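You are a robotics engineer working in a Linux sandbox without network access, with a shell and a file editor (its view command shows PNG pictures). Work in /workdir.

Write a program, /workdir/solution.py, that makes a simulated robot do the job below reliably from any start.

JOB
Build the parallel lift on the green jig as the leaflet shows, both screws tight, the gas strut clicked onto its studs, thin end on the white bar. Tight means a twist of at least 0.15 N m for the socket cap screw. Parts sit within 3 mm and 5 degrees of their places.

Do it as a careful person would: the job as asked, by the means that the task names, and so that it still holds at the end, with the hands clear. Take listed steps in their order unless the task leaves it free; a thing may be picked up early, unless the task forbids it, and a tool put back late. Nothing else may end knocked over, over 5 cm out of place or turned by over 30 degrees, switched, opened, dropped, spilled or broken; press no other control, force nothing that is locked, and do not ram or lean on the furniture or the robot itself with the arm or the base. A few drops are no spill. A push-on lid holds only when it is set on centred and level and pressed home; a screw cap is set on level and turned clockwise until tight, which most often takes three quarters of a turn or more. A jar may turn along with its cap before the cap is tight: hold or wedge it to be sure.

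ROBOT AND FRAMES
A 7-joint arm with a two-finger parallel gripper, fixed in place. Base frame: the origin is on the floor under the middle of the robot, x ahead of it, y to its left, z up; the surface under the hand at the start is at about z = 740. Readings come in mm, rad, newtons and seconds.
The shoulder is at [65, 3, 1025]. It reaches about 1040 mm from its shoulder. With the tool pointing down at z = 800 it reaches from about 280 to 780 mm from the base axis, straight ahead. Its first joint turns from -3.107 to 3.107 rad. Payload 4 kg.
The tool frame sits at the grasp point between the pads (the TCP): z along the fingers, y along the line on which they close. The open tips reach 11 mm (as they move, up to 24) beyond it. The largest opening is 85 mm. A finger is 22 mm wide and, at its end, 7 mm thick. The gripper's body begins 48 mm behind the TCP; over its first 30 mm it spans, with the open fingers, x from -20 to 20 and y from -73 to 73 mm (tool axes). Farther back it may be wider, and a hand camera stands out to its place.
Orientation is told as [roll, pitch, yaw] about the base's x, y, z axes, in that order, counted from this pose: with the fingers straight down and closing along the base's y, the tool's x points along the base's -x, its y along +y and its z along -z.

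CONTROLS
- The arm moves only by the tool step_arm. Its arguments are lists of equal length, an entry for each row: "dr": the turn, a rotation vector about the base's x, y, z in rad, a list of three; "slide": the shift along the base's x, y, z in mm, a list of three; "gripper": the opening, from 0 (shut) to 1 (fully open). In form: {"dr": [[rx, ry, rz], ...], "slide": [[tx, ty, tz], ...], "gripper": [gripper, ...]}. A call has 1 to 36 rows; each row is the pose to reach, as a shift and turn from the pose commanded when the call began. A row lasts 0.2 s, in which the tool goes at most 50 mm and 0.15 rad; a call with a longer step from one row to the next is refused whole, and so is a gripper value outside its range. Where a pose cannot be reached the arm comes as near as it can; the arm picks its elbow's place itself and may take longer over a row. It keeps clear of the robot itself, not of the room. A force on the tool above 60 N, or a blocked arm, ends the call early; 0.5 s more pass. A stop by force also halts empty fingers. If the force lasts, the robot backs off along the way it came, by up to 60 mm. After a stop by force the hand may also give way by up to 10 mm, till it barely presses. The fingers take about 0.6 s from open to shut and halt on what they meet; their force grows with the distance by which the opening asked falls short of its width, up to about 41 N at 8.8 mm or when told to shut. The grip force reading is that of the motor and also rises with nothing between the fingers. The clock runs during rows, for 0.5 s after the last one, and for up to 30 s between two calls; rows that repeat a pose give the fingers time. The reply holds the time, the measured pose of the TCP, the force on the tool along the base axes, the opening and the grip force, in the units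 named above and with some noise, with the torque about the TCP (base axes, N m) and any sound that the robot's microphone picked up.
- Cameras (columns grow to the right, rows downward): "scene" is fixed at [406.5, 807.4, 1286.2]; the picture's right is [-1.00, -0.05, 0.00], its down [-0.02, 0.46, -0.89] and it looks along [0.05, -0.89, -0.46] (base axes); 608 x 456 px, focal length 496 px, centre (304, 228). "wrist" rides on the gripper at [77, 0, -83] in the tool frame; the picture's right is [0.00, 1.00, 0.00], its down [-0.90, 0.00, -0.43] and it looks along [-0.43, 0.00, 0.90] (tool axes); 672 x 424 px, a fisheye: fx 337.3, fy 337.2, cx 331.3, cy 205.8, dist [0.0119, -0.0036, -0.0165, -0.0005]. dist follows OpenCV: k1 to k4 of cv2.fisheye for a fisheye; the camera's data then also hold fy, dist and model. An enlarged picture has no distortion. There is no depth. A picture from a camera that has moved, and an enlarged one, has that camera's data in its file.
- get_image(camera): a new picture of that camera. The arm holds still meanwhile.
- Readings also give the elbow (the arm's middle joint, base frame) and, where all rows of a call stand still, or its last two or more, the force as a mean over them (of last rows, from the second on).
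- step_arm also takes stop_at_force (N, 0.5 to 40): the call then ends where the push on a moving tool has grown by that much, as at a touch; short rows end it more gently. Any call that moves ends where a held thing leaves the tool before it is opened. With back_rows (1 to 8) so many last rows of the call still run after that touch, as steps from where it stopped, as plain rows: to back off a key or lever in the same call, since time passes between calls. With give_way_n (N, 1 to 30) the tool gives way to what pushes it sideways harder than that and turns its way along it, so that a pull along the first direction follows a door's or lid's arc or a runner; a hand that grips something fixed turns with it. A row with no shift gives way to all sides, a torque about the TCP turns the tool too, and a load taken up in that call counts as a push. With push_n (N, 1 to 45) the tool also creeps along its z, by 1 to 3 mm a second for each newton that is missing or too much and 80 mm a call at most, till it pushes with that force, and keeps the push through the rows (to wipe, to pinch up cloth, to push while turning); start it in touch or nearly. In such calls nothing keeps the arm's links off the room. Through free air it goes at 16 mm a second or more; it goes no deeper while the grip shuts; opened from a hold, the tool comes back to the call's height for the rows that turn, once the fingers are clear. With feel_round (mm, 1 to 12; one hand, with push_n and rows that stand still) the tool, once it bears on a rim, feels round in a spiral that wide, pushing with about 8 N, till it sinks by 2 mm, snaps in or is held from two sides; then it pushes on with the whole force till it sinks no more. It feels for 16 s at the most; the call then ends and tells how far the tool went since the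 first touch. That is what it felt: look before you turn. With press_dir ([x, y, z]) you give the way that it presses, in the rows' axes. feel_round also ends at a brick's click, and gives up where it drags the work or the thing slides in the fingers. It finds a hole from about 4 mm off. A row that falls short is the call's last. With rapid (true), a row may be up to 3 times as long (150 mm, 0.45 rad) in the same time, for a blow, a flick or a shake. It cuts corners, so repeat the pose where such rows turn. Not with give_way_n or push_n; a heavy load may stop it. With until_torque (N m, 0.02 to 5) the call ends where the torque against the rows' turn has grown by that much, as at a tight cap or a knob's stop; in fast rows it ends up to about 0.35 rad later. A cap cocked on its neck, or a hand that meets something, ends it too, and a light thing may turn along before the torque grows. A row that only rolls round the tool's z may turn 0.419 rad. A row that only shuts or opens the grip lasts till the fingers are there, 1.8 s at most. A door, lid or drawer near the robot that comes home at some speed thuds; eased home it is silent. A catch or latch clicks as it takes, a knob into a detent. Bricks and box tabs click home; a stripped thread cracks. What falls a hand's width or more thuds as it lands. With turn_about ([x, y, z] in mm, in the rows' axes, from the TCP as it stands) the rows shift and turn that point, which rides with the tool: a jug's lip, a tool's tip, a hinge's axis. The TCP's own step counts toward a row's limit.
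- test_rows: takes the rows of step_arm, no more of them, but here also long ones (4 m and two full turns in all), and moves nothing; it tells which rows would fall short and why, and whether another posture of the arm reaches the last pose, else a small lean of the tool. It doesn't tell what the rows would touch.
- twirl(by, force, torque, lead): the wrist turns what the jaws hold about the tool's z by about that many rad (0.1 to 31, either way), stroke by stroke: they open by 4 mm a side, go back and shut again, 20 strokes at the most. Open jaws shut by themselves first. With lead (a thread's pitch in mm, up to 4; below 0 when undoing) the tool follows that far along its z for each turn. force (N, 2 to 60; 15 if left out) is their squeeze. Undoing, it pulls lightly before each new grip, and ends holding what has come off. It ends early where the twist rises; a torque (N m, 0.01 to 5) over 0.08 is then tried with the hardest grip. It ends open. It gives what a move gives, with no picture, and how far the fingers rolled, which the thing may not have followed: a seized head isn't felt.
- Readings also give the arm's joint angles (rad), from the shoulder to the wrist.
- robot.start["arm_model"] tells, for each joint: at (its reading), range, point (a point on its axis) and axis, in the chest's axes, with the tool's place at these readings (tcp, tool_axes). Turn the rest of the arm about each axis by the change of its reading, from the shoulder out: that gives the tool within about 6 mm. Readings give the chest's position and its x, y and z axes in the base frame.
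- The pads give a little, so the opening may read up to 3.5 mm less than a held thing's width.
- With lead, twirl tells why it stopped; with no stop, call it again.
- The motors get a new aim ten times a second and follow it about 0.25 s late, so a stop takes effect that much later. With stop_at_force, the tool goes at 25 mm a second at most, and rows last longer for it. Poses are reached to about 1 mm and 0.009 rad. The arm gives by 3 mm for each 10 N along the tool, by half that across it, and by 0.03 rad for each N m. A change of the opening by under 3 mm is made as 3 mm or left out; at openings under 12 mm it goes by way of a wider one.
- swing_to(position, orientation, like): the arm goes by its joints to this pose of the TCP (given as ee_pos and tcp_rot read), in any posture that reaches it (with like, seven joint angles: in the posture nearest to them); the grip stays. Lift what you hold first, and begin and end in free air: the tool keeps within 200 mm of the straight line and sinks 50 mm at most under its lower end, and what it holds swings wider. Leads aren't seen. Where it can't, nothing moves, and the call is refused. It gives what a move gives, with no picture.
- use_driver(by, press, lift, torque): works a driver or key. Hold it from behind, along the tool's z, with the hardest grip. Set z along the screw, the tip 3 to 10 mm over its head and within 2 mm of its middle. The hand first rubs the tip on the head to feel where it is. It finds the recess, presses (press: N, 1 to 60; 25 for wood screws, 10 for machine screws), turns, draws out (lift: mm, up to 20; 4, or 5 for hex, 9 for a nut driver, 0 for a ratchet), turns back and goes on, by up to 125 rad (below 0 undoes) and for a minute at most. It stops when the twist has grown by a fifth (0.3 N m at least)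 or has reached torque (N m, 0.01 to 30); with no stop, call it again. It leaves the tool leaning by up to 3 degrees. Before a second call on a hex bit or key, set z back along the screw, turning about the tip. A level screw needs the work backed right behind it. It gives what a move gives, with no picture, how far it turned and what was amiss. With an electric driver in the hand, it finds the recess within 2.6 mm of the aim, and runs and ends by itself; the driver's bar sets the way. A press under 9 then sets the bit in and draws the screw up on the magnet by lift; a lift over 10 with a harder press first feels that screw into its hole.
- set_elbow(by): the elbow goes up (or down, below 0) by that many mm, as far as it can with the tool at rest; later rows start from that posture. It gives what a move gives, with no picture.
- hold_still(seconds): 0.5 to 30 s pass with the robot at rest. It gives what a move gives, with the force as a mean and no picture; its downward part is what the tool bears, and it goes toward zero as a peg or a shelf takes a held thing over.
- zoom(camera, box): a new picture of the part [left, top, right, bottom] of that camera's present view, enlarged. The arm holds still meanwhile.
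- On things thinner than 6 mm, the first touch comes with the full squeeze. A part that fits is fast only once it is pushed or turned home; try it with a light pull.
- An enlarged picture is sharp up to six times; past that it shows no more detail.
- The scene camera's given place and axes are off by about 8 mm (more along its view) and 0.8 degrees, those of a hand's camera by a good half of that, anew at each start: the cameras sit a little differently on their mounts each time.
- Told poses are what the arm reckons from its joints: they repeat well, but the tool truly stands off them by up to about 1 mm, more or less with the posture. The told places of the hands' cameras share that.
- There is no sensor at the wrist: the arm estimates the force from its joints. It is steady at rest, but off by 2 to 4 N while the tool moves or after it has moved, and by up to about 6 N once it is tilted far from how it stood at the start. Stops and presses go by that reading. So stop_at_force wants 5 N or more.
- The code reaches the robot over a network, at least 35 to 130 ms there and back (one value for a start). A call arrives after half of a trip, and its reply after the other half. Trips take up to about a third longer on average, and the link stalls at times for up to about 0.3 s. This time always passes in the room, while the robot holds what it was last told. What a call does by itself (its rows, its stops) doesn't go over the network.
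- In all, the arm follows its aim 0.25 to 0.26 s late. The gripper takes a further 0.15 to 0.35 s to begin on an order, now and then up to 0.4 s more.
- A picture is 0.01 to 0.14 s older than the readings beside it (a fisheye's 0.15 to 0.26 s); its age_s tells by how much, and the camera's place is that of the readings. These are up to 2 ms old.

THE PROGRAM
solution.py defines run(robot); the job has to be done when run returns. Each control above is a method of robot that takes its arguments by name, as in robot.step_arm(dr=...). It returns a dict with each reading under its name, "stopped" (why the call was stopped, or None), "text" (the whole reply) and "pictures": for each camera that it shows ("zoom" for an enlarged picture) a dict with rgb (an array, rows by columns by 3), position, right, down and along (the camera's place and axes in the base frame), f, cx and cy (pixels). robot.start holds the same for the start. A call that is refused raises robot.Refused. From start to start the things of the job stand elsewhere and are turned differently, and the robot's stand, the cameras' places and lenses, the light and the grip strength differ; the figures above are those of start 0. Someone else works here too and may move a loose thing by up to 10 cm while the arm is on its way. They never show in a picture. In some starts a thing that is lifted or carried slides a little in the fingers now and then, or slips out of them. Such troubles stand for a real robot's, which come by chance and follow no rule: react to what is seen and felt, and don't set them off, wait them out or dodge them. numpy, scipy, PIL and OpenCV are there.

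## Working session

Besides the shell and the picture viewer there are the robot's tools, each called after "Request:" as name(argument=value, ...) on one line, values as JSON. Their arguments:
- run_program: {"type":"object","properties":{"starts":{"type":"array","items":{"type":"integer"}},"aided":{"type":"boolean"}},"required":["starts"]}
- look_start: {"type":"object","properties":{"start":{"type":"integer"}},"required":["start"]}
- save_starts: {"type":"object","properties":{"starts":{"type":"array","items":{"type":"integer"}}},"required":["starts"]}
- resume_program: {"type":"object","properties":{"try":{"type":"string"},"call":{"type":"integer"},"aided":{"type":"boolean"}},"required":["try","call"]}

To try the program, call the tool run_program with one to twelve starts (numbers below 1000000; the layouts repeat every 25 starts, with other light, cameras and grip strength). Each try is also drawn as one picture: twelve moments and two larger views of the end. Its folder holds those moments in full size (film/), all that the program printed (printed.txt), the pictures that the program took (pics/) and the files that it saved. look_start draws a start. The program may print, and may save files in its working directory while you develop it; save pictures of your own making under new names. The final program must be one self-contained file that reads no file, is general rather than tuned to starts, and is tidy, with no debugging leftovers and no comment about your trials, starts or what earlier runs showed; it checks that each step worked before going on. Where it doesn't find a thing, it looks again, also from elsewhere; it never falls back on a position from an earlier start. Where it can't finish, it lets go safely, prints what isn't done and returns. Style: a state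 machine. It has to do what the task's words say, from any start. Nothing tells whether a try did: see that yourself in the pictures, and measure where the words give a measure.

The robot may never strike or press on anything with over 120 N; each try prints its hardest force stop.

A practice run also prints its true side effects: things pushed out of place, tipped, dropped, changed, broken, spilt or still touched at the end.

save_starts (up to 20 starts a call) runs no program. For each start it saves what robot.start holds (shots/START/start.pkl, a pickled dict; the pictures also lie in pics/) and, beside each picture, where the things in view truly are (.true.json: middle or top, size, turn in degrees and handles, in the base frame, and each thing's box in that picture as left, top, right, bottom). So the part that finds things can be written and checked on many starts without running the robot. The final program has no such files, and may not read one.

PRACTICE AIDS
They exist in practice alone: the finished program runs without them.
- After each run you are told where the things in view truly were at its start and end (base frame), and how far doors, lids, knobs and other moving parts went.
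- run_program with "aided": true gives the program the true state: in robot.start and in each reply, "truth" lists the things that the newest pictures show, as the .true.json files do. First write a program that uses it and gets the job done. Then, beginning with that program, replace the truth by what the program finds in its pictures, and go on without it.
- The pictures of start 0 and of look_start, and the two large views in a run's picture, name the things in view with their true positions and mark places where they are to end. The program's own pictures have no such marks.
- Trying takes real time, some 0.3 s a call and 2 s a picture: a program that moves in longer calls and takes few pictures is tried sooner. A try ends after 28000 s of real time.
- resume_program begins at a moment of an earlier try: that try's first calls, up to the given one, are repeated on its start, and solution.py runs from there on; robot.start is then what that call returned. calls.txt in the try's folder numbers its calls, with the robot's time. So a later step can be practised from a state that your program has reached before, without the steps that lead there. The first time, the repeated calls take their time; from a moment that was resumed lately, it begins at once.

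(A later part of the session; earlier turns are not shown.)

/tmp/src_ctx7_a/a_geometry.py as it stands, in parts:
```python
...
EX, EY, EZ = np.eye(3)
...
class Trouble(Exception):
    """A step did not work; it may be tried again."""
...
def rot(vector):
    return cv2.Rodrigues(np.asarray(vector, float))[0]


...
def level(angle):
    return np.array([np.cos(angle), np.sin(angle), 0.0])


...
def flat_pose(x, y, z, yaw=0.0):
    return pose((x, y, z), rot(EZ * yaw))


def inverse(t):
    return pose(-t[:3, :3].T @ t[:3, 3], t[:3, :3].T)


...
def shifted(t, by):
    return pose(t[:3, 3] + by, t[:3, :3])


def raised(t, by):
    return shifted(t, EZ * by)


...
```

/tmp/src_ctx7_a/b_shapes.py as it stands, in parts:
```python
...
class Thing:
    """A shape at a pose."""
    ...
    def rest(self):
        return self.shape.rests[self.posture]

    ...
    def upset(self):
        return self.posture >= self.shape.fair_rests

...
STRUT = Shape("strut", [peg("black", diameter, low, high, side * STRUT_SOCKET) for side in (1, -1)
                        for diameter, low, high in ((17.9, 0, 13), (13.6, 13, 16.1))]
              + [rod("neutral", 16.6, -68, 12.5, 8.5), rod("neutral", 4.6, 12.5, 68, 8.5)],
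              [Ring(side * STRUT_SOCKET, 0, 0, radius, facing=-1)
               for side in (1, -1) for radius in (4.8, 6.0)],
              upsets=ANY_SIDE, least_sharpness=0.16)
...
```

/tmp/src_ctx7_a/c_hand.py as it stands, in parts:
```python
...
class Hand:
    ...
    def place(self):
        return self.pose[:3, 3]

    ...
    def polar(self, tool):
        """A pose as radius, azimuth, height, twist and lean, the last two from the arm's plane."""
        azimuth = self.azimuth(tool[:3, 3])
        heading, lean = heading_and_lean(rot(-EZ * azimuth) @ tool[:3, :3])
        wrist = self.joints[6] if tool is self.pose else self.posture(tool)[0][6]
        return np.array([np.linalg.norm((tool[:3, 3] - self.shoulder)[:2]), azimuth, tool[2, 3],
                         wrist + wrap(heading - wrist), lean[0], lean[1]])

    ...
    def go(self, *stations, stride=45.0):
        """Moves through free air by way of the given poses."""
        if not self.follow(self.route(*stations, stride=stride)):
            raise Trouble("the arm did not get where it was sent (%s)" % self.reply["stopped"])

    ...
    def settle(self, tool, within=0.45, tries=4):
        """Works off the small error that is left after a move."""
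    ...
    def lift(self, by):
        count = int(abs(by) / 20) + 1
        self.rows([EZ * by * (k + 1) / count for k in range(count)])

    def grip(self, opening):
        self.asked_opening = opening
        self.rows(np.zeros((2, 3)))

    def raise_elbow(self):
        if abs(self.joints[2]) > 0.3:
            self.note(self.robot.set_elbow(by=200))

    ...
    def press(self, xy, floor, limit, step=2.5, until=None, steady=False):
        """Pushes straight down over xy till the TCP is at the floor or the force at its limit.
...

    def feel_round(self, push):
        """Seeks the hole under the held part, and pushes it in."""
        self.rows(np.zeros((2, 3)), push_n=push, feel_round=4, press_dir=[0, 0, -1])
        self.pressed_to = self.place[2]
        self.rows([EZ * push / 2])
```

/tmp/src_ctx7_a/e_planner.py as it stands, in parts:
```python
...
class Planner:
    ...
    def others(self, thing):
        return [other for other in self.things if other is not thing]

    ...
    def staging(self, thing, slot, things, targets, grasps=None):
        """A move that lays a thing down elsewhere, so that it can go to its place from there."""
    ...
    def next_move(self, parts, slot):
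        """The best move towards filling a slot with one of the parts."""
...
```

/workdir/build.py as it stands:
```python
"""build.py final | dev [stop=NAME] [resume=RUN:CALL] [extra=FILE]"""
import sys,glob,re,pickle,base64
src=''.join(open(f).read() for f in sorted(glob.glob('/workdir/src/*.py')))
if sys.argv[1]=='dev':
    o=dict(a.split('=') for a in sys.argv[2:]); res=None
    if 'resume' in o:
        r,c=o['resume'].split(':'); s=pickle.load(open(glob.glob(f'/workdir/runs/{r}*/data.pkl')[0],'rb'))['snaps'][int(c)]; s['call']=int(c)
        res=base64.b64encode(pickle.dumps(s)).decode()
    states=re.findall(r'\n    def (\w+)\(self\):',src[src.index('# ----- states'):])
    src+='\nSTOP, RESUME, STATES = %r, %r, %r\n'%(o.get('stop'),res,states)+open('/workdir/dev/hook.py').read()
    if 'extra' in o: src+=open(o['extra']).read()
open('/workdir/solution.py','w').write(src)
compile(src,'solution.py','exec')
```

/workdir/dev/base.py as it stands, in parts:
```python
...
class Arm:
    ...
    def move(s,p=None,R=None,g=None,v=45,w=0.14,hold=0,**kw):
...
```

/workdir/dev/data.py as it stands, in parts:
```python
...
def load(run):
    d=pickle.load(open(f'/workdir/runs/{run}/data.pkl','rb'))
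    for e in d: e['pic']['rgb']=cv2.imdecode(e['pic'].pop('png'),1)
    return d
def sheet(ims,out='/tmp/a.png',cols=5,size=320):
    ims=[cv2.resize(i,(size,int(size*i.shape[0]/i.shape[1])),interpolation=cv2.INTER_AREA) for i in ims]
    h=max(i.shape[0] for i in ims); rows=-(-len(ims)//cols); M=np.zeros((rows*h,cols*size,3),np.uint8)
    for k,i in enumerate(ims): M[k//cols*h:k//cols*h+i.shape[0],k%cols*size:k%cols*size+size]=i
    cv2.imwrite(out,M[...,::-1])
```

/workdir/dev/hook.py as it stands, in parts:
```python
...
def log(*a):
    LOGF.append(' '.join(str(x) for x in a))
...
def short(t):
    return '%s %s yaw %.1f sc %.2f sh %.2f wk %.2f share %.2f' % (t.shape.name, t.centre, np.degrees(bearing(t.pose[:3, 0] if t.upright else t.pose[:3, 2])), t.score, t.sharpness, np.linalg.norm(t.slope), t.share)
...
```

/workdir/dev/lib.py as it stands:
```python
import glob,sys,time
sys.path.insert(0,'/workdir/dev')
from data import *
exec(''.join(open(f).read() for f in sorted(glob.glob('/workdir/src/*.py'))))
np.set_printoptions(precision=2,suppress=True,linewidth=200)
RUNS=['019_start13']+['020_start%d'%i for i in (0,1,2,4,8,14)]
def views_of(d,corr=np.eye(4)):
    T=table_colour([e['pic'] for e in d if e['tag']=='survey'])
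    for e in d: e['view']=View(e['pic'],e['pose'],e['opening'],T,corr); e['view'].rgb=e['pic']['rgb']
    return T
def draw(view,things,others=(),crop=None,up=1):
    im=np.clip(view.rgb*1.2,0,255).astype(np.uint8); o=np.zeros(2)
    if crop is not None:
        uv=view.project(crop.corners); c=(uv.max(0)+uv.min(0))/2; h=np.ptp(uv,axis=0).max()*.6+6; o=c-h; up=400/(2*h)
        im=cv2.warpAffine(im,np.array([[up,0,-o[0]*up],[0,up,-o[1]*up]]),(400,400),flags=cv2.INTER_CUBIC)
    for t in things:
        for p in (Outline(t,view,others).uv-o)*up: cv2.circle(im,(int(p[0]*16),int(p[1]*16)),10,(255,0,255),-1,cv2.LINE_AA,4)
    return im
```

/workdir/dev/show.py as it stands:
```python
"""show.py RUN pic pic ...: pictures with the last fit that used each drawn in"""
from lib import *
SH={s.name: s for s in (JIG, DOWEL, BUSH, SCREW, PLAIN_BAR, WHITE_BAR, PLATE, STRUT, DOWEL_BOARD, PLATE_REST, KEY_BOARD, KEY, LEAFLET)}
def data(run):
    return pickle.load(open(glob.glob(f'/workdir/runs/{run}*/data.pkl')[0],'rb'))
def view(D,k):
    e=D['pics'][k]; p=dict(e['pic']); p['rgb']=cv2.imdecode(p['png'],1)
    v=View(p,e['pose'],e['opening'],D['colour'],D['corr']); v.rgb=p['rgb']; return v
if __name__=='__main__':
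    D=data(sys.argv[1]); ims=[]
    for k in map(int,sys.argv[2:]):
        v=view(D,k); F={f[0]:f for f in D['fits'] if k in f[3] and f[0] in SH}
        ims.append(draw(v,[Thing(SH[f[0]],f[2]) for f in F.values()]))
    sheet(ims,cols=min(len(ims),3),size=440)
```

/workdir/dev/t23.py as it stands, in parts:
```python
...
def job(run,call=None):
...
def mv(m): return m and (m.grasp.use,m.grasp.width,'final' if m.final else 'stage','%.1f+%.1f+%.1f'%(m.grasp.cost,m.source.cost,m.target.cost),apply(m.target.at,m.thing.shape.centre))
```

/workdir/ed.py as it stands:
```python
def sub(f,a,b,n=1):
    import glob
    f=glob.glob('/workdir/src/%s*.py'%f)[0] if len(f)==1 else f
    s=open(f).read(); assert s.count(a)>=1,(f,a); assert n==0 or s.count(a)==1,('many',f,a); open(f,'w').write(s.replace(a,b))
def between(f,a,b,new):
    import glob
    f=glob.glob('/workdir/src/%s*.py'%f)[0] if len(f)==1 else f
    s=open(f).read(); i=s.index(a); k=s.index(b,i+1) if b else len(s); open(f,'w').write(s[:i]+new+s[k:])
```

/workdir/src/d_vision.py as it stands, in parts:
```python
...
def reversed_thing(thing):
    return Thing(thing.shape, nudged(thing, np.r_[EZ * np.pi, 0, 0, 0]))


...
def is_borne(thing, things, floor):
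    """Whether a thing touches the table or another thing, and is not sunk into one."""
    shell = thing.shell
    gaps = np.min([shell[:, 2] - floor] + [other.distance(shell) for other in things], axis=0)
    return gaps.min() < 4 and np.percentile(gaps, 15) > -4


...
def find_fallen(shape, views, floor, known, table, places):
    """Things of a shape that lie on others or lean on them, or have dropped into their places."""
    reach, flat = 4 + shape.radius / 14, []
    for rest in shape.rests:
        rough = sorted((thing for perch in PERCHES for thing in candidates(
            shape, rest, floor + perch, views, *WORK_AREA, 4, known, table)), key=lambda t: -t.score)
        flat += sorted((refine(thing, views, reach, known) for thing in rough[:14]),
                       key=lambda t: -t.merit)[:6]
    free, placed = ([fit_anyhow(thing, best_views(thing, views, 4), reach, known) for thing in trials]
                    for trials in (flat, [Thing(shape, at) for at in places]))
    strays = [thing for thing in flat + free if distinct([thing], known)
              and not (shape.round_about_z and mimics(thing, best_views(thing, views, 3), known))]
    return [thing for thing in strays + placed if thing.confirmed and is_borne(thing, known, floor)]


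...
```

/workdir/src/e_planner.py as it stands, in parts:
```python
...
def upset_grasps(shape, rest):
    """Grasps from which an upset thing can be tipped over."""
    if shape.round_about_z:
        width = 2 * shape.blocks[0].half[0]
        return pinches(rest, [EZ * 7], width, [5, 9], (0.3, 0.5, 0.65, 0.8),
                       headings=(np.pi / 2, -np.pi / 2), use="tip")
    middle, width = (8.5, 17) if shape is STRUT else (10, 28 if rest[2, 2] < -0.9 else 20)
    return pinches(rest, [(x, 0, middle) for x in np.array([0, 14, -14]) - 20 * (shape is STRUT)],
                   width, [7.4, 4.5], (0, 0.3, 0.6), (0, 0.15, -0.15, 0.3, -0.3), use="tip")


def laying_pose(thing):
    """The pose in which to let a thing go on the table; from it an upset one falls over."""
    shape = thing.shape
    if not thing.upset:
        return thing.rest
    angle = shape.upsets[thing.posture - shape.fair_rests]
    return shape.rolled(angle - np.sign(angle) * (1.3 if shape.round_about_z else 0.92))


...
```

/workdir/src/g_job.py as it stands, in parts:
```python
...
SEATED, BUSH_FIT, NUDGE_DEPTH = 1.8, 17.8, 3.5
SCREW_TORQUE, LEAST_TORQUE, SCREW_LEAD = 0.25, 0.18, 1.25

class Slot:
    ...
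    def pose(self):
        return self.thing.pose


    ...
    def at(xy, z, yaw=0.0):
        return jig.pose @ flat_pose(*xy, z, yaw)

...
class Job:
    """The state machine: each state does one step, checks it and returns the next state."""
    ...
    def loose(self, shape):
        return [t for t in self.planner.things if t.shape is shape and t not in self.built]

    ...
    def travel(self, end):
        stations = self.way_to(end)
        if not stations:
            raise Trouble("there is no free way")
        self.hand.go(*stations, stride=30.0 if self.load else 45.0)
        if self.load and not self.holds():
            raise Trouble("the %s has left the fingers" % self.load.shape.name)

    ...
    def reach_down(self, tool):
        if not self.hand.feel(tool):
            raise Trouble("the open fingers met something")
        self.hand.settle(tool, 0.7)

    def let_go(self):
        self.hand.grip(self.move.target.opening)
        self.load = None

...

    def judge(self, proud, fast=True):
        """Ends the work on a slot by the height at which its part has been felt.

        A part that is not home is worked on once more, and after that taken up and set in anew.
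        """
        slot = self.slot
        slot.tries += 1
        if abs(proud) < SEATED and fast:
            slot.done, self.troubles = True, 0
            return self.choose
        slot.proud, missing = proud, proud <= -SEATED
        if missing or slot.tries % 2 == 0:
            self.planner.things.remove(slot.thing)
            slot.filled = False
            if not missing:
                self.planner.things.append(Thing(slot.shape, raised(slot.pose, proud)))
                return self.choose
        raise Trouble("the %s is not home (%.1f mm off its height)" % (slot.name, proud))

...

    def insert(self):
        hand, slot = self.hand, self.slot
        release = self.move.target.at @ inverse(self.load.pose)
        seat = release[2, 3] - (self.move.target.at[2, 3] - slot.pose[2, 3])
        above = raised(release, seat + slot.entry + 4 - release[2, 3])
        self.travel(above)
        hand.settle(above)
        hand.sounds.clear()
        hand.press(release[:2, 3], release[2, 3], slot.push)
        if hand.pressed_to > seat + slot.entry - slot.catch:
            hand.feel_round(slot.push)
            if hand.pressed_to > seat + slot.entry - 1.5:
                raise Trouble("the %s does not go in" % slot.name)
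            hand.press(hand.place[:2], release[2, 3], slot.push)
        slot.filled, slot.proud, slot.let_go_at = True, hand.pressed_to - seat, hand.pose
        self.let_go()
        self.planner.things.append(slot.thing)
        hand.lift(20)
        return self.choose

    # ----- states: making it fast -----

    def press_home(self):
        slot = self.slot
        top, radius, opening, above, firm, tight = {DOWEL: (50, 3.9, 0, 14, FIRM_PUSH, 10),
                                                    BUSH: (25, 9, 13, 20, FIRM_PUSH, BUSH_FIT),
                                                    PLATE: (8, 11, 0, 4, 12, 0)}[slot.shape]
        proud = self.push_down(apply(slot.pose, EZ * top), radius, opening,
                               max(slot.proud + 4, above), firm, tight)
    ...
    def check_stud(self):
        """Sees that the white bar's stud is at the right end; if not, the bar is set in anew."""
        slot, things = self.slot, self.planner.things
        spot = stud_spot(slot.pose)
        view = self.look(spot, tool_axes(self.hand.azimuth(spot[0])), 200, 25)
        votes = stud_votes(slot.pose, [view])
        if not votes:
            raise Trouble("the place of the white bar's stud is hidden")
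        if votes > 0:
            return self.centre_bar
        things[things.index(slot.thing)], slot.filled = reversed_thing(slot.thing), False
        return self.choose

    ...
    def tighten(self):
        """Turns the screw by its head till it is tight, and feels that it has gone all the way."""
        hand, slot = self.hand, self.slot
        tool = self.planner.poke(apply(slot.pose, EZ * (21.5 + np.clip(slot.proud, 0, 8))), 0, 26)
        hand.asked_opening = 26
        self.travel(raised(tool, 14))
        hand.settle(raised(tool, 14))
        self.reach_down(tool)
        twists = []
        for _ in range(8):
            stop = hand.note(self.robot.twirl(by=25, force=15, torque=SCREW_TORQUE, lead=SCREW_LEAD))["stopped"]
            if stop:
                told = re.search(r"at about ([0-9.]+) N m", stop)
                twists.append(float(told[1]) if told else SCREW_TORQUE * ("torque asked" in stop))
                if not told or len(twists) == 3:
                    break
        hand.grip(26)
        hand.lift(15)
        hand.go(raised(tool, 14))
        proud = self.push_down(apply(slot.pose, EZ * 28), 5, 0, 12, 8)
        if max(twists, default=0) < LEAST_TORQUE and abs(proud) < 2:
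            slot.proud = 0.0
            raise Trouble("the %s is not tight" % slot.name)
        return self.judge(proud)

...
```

```bash
cd /workdir; python - <<'EOF'
from ed import *
between('c','''
    def feel_round(self, push):''',None,'')
between('g','''    def insert(self):''','''    # ----- states: making it fast''','''    def insert(self):
        """Lowers the part into its place; where it bears on the rim, it is tried a little aside."""
        hand, slot = self.hand, self.slot
        release = self.move.target.at @ inverse(self.load.pose)
        seat = release[2, 3] - (self.move.target.at[2, 3] - slot.pose[2, 3])
        rim = seat + slot.entry
        above = raised(release, rim + 4 - release[2, 3])
        self.travel(above)
        hand.sounds.clear()
        for aside in SEEK_PATTERN:
            hand.settle(shifted(above, aside))
            for depth in (slot.catch, slot.catch / 2):
                hand.press(release[:2, 3] + aside[:2], release[2, 3], slot.push)
                if hand.pressed_to < rim - depth:
                    slot.proud = hand.pressed_to - seat
                    return self.leave_in_place
            hand.lift(rim + 4 - hand.place[2])
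        raise Trouble("the %s does not go in" % slot.name)

    def leave_in_place(self):
        self.slot.filled, self.slot.let_go_at = True, self.hand.pose
        self.planner.things.append(self.slot.thing)
        self.let_go()
        self.hand.lift(20)
        return self.choose

''')
sub('g','''SCREW_TORQUE, LEAST''','''SEEK_PATTERN = [np.zeros(3)] + [2.2 * level(k * np.pi / 3) for k in (0, 3, 1, 4, 2, 5)]
SCREW_TORQUE, LEAST''')
sub('g','''        hand.grip(26)
        hand.lift(15)
        hand.go(raised(tool, 14))
''','''        gone = hand.opening < 6
        hand.grip(26)
        hand.lift(15)
        hand.go(raised(tool, 14))
        if gone:
            self.vacate()
            raise Trouble("the %s does not stand in its hole" % slot.name)
''')
sub('g','''            self.planner.things.remove(slot.thing)
            slot.filled = False
            if not missing:
                self.planner.things.append(Thing(slot.shape, raised(slot.pose, proud)))
                return self.choose
''','''            self.vacate()
            if not missing:
                self.planner.things.append(Thing(slot.shape, raised(slot.pose, proud)))
                return self.choose
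''')
sub('g','''    def judge(self, proud, fast=True):''','''    def vacate(self):
        self.slot.filled = False
        self.planner.things.remove(self.slot.thing)

    def judge(self, proud, fast=True):''')
sub('g','''        slot, things = self.slot, self.planner.things
        spot = stud_spot''','''        slot = self.slot
        spot = stud_spot''')
sub('g','''        things[things.index(slot.thing)], slot.filled = reversed_thing(slot.thing), False
''','''        self.vacate()
        self.planner.things.append(reversed_thing(slot.thing))
''')
sub('d','''    return [thing for thing in strays + placed if thing.confirmed and is_borne(thing, known, floor)]''','''    return [thing for thing in strays + [thing for thing in placed if thing.upright]
            if thing.confirmed and is_borne(thing, known, floor)]''')
EOF
tail -5 src/c_hand.py; grep -n "zoom pic" runs/038_start63/log.txt | awk -F: '$1>357 && $1<560' | tr '\n' ' '; sed -n 357,560p runs/038_start63/log.txt | grep -n "^==\|zoom" | tr '\n' ' ' | cut -c1-1500
```

```text
                spot = self.place[:2] if spot is None else spot
                drift = self.place[:2] - spot
                steer = np.clip(steer - (drift - np.clip(drift, -0.3, 0.3)), -4, 4)
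        self.pressed_to = self.place[2]
        self.rows([np.r_[xy, self.place[2]] - aim])
361:   #205 zoom pic31 363:   #207 zoom pic32 365:   #209 zoom pic33 367:   #211 zoom pic34 369:   #213 zoom pic35 371:   #215 zoom pic36 373:   #217 zoom pic37 375:   #219 zoom pic38 377:   #221 zoom pic39 379:   #223 zoom pic40 407:   #225 zoom pic41 410:   #227 zoom pic42 412:   #229 zoom pic43 425:   #231 zoom pic44 467:   #252 zoom pic45 470:   #254 zoom pic46 472:   #256 zoom pic47 483:   #258 zoom pic48 497:   #266 zoom pic49 500:   #267 zoom pic50 2:== recover dowel 4 after call 203 3:== survey dowel 4 after call 203 5:   #205 zoom pic31 7:   #207 zoom pic32 9:   #209 zoom pic33 11:   #211 zoom pic34 13:   #213 zoom pic35 15:   #215 zoom pic36 17:   #217 zoom pic37 19:   #219 zoom pic38 21:   #221 zoom pic39 23:   #223 zoom pic40 24:== find_parts dowel 4 after call 223 47:== choose dowel 4 after call 223 49:== inspect dowel 4 after call 223 51:   #225 zoom pic41 54:   #227 zoom pic42 56:   #229 zoom pic43 67:== take dowel 4 after call 229 69:   #231 zoom pic44 78:== lay_down dowel 4 after call 236 103:== leave_on_table dowel 4 after call 248 107:== choose dowel 4 after call 250 109:== inspect dowel 4 after call 250 111:   #252 zoom pic45 114:   #254 zoom pic46 116:   #256 zoom pic47 125:== take dowel 4 after call 256 127:   #258 zoom pic48 136:== aim dowel 4 after call 263 141:   #266 zoom pic49 144:   #267 zoom pic50 146:== insert dowel 4 after call 267 178:== choose dowel 4 after call 283 180:== press_home dowel 4 after call 283 200:== choose dowel 4 after call 301 202:== inspect plain bar after call 301 204:   #303 zoom pic51 
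```

```bash
cd /workdir/dev; python - <<'EOF'
from show import *
D=data('038_start63'); sheet([view(D,k).rgb for k in (44,45,48)],cols=3,size=440)
EOF
```

```text
(no output)
```

View /tmp/a.png

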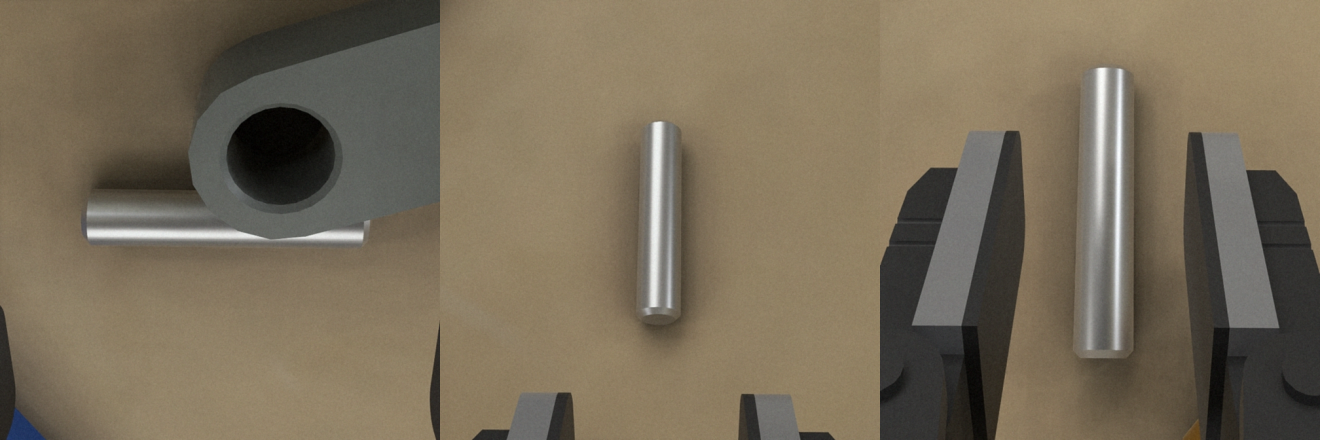

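```bash
cd /workdir; python - <<'EOF'
from ed import *
sub('e','(1.3 if shape.round_about_z else 0.92)','(1.3 if angle == np.pi else 0.92)')
EOF
cat > dev/upset.py <<'EOF'
# practice only: rolls the strut over by faking its posture, then lets the program right it
UP = dict(left=None, rounds=0)
_choose = Job.choose
def choose(j):
    j.slot = slot = j.slots[-1]
    j.hand.raise_elbow()
    T = [t for e in j.robot.pics[-10:] for t in e['truth'] if 'strut' in t['name']]
    parts = j.loose(STRUT)
    log('UPSET truth', T and (T[-1]['centre'], T[-1]['yaw'], T[-1]['tilt']), 'belief', [(short(p), p.posture) for p in parts])
    print('truth tilt', T and T[-1]['tilt'], 'belief', [(p.posture, round(float(p.sharpness), 2)) for p in parts], 'left', UP['left'])
    if UP['left'] is None: UP['left'] = 2
    UP['rounds'] += 1
    if not parts or UP['rounds'] > 12: return None
    part = parts[0]
    if UP['left'] and not (T and T[-1]['tilt'] > 150):
        UP['left'] -= 1
        fake = Thing(STRUT, part.pose @ pose((0, 0, 8.5)) @ inverse(pose(axes=part.rest[:3, :3])) @ pose(axes=rot(EX * np.pi)) @ pose((0, 0, -8.5)))
        fake.pose = raised(fake.pose, j.planner.floor - fake.rest_height)
        if part.posture == 1: fake.pose = fake.pose @ flat_pose(0, 0, 0, 0)
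        move = j.planner.staging(fake, None, j.planner.others(part), {})
        if not move: print('no fake move'); return None
        if part.posture == 1:
            turn = pose((0, 0, 8.5)) @ pose(axes=rot(EX * 0)) @ pose((0, 0, -8.5))
        j.planner.things[j.planner.things.index(part)] = fake
        j.move, j.views = move, []
        def take():
            tool = move.source.at @ move.grasp.tool; j.hand.asked_opening = move.source.opening
            j.travel(raised(tool, 30)); j.reach_down(tool); j.hand.grip(0)
            j.load = Thing(STRUT, inverse(move.grasp.tool)); j.planner.things.remove(fake); j.hand.lift(16)
            return j.lay_down
        return take
    UP['left'] = 0
    if not part.upset and UP['rounds'] > 1 and T[-1]['tilt'] < 20: print('righted'); return None
    j.move = j.planner.next_move([part], slot); j.part = part
    log('   move', j.move and (j.move.grasp.use, j.move.cost))
    return j.inspect
Job.choose = choose
Job.plan = lambda j, only=None: j.planner.next_move([only], j.slot)
verdict = lambda j, p: None
EOF
cd dev; python - <<'EOF'
from t23 import *
for run in ('038_start53','038_start61','038_start65','038_start42'):
    D=data(run); j,_=job(run,min(D['snaps'])); p=j.loose(STRUT)[0]
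    for k in (1,2,3):
        t=Thing(STRUT,p.pose@pose(axes=STRUT.rests[k][:3,:3])); t.pose=raised(t.pose,j.planner.floor-t.rest_height)
        t0=time.time(); m=j.planner.next_move([t],j.slots[-1]) if j.planner.things.__setitem__(j.planner.things.index(p),t) is None else 0
        j.planner.things[j.planner.things.index(t)]=p
        print(run,t.posture,mv(m),m and j.hand.polar(m.source.at@m.grasp.tool),m and j.hand.polar(m.target.at@m.grasp.tool),'%.0fs'%(time.time()-t0))
EOF
```

```text
038_start53 1 ('nudge', 0, 'stage', '0.8+0.0+0.1', array([ 781.76, -371.52,  748.63])) [821.49  -0.39 782.55   0.39   0.15  -0.37] [791.78  -0.38 782.55   0.38   0.15  -0.37] 0s
038_start53 2 ('nudge', 0, 'stage', '0.8+0.0+1.7', array([ 798.3 , -374.47,  748.63])) [834.21  -0.39 782.55   0.39   0.15  -0.37] [804.5   -0.38 782.55   0.38   0.15  -0.37] 0s
038_start53 3 ('nudge', 0, 'stage', '0.8+0.0+0.8', array([ 790.03, -373.  ,  748.08])) [827.85  -0.39 781.55   0.39   0.15  -0.37] [798.14  -0.38 781.55   0.38   0.15  -0.37] 0s
038_start61 1 ('nudge', 0, 'stage', '1.5+0.0+28.0', array([ 826.06, -570.29,  748.79])) [874.2   -0.72 780.19  -0.32  -0.24  -0.71] [896.91  -0.7  780.19  -0.35  -0.25  -0.71] 0s
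038_start61 2 ('nudge', 0, 'stage', '1.5+0.0+28.0', array([ 829.58, -586.71,  748.79])) [884.69  -0.73 780.19  -0.32  -0.23  -0.71] [907.22  -0.71 780.19  -0.34  -0.25  -0.71] 0s
038_start61 3 ('nudge', 0, 'stage', '1.5+0.0+28.0', array([ 827.82, -578.5 ,  748.24])) [879.43  -0.73 779.19  -0.32  -0.24  -0.71] [902.06  -0.71 779.19  -0.34  -0.25  -0.71] 0s
038_start65 1 ('tip', 17, 'stage', '0.9+0.6+4.1', array([ 719.86, -335.14,  754.77])) [668.27  -0.42 769.85  -1.04   0.15  -0.26] [718.38  -0.48 772.94   1.01  -0.33  -0.52] 5s
038_start65 2 ('tip', 17, 'stage', '0.5+0.4+8.8', array([ 719.86, -335.14,  758.27])) [688.75  -0.41 768.37   2.08  -0.     0.  ] [738.22  -0.44 770.32   0.96  -0.53  -0.75] 8s
038_start65 3 ('tip', 17, 'stage', '1.1+0.6+12.2', array([ 719.86, -335.14,  759.51])) [682.7   -0.43 769.2   -1.03   0.15  -0.26] [721.14  -0.46 771.5    0.99  -0.55  -0.83] 5s
038_start42 1 ('tip', 17, 'stage', '0.9+0.6+4.0', array([ 694.6 , -380.66,  754.85])) [737.76  -0.53 769.94  -0.87   0.19  -0.23] [716.23  -0.54 773.03   0.54  -0.53  -0.32] 5s
038_start42 2 ('tip', 17, 'stage', '1.2+0.5+8.3', array([ 719.66, -335.34,  758.35])) [754.1   -0.5  770.    -0.85  -0.55  -0.27] [723.3   -0.51 773.9    0.26   0.9   -0.25] 8s
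038_start42 3 ('tip', 17, 'stage', '0.9+0.6+12.1', array([ 666.44, -424.12,  759.6 ])) [744.26  -0.52 769.29  -0.87   0.19  -0.23] [712.95  -0.6  771.59   0.6   -0.82  -0.57] 5s
```

```bash
cd /workdir; python - <<'EOF'
from ed import *
sub('e','width, [7.4, 4.5], (0, 0.3, 0.6), (0, 0.15','width, [7.4, 4.5], (0, 0.3, 0.6, 0.8, 1.0), (0, 0.15')
sub('/workdir/dev/upset.py','''        if part.posture == 1: fake.pose = fake.pose @ flat_pose(0, 0, 0, 0)
''','')
sub('/workdir/dev/upset.py','''        if part.posture == 1:
            turn = pose((0, 0, 8.5)) @ pose(axes=rot(EX * 0)) @ pose((0, 0, -8.5))
''','')
EOF
cd dev; python - <<'EOF'
from t23 import *
for run in ('038_start53','038_start61','038_start27'):
    D=data(run); j,_=job(run,min(D['snaps'])); p=j.loose(STRUT)[0]
    for k in (1,2,3):
        t=Thing(STRUT,p.pose@pose((0,0,8.5))@pose(axes=STRUT.rests[k][:3,:3])@pose((0,0,-8.5))); t.pose=raised(t.pose,j.planner.floor-t.rest_height)
        t0=time.time(); m=j.planner.next_move([t],j.slots[-1]) if j.planner.things.__setitem__(j.planner.things.index(p),t) is None else 0
        j.planner.things[j.planner.things.index(t)]=p
        print(run,t.posture,mv(m),m and j.hand.polar(m.source.at@m.grasp.tool),m and j.hand.polar(m.target.at@m.grasp.tool),'%.0fs'%(time.time()-t0))
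EOF
cd ..; python build.py dev extra=dev/upset.py
```

```text
038_start53 1 ('nudge', 0, 'stage', '0.8+0.0+0.8', array([ 790.13, -373.01,  748.63])) [829.8   -0.39 782.55   0.39   0.15  -0.37] [800.1   -0.38 782.55   0.38   0.15  -0.37] 1s
038_start53 2 ('nudge', 0, 'stage', '0.8+0.0+0.8', array([ 789.93, -372.98,  748.63])) [825.89  -0.39 782.55   0.39   0.15  -0.37] [796.18  -0.38 782.55   0.38   0.15  -0.37] 1s
038_start53 3 ('nudge', 0, 'stage', '0.8+0.0+0.8', array([ 790.03, -373.  ,  748.08])) [827.85  -0.39 781.55   0.39   0.15  -0.37] [798.14  -0.38 781.55   0.38   0.15  -0.37] 1s
038_start61 1 ('nudge', 0, 'stage', '1.5+0.0+28.0', array([ 827.84, -578.6 ,  748.79])) [881.05  -0.73 780.19  -0.32  -0.23  -0.71] [903.65  -0.71 780.19  -0.34  -0.25  -0.71] 0s
038_start61 2 ('nudge', 0, 'stage', '1.5+0.0+28.0', array([ 827.8 , -578.4 ,  748.79])) [877.82  -0.73 780.19  -0.32  -0.24  -0.71] [900.47  -0.7  780.19  -0.34  -0.25  -0.71] 0s
038_start61 3 ('nudge', 0, 'stage', '1.5+0.0+28.0', array([ 827.82, -578.5 ,  748.24])) [879.43  -0.73 779.19  -0.32  -0.24  -0.71] [902.06  -0.71 779.19  -0.34  -0.25  -0.71] 0s
038_start27 1 ('tip', 17, 'stage', '0.8+0.3+9.8', array([780.51, 168.7 , 758.15])) [796.53  -0.62 769.99  -0.42   0.02  -0.33] [713.21   0.24 773.84   0.41  -0.62  -0.53] 8s
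038_start27 2 ('tip', 17, 'stage', '1.2+0.4+9.8', array([780.51, 168.7 , 758.15])) [796.    -0.61 769.8   -0.36  -0.36  -0.5 ] [718.99   0.2  773.7    0.07   0.84  -0.41] 9s
038_start27 3 ('nudge', 0, 'stage', '0.1+0.0+-1.4', array([ 693.62, -480.7 ,  747.95])) [753.92  -0.59 781.08   0.06   0.01  -0.08] [729.14  -0.61 781.08   0.09   0.01  -0.08] 9s
```

```bash
cd /workdir && ls && wc -l src/* && cat build.py && cat dev/upset.py && ls runs | tail -5; cp -r src /tmp/src_ctx8_a
```

```text
build.py
dev
ed.py
lg.sh
mont.py
pics
runs
shots
solution.py
src
start0
   123 src/a_geometry.py
   236 src/b_shapes.py
   237 src/c_hand.py
   513 src/d_vision.py
   438 src/e_planner.py
    40 src/f_eye.py
   658 src/g_job.py
  2245 total
"""build.py final | dev [stop=NAME] [resume=RUN:CALL] [extra=FILE]"""
import sys,glob,re,pickle,base64
src=''.join(open(f).read() for f in sorted(glob.glob('/workdir/src/*.py')))
if sys.argv[1]=='dev':
    o=dict(a.split('=') for a in sys.argv[2:]); res=None
    if 'resume' in o:
        r,c=o['resume'].split(':'); s=pickle.load(open(glob.glob(f'/workdir/runs/{r}*/data.pkl')[0],'rb'))['snaps'][int(c)]; s['call']=int(c)
        res=base64.b64encode(pickle.dumps(s)).decode()
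    states=re.findall(r'\n    def (\w+)\(self\):',src[src.index('# ----- states'):])
    src+='\nSTOP, RESUME, STATES = %r, %r, %r\n'%(o.get('stop'),res,states)+open('/workdir/dev/hook.py').read()
    if 'extra' in o: src+=open(o['extra']).read()
open('/workdir/solution.py','w').write(src)
compile(src,'solution.py','exec')
# practice only: rolls the strut over by faking its posture, then lets the program right it
UP = dict(left=None, rounds=0)
_choose = Job.choose
def choose(j):
    j.slot = slot = j.slots[-1]
    j.hand.raise_elbow()
    T = [t for e in j.robot.pics[-10:] for t in e['truth'] if 'strut' in t['name']]
    parts = j.loose(STRUT)
    log('UPSET truth', T and (T[-1]['centre'], T[-1]['yaw'], T[-1]['tilt']), 'belief', [(short(p), p.posture) for p in parts])
    print('truth tilt', T and T[-1]['tilt'], 'belief', [(p.posture, round(float(p.sharpness), 2)) for p in parts], 'left', UP['left'])
    if UP['left'] is None: UP['left'] = 2
    UP['rounds'] += 1
    if not parts or UP['rounds'] > 12: return None
    part = parts[0]
    if UP['left'] and not (T and T[-1]['tilt'] > 150):
        UP['left'] -= 1
        fake = Thing(STRUT, part.pose @ pose((0, 0, 8.5)) @ inverse(pose(axes=part.rest[:3, :3])) @ pose(axes=rot(EX * np.pi)) @ pose((0, 0, -8.5)))
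        fake.pose = raised(fake.pose, j.planner.floor - fake.rest_height)
        move = j.planner.staging(fake, None, j.planner.others(part), {})
        if not move: print('no fake move'); return None
        j.planner.things[j.planner.things.index(part)] = fake
        j.move, j.views = move, []
        def take():
            tool = move.source.at @ move.grasp.tool; j.hand.asked_opening = move.source.opening
            j.travel(raised(tool, 30)); j.reach_down(tool); j.hand.grip(0)
            j.load = Thing(STRUT, inverse(move.grasp.tool)); j.planner.things.remove(fake); j.hand.lift(16)
            return j.lay_down
        return take
    UP['left'] = 0
    if not part.upset and UP['rounds'] > 1 and T[-1]['tilt'] < 20: print('righted'); return None
    j.move = j.planner.next_move([part], slot); j.part = part
    log('   move', j.move and (j.move.grasp.use, j.move.cost))
    return j.inspect
Job.choose = choose
Job.plan = lambda j, only=None: j.planner.next_move([only], j.slot)
verdict = lambda j, p: None
038_start42
038_start53
038_start61
038_start63
038_start65
```

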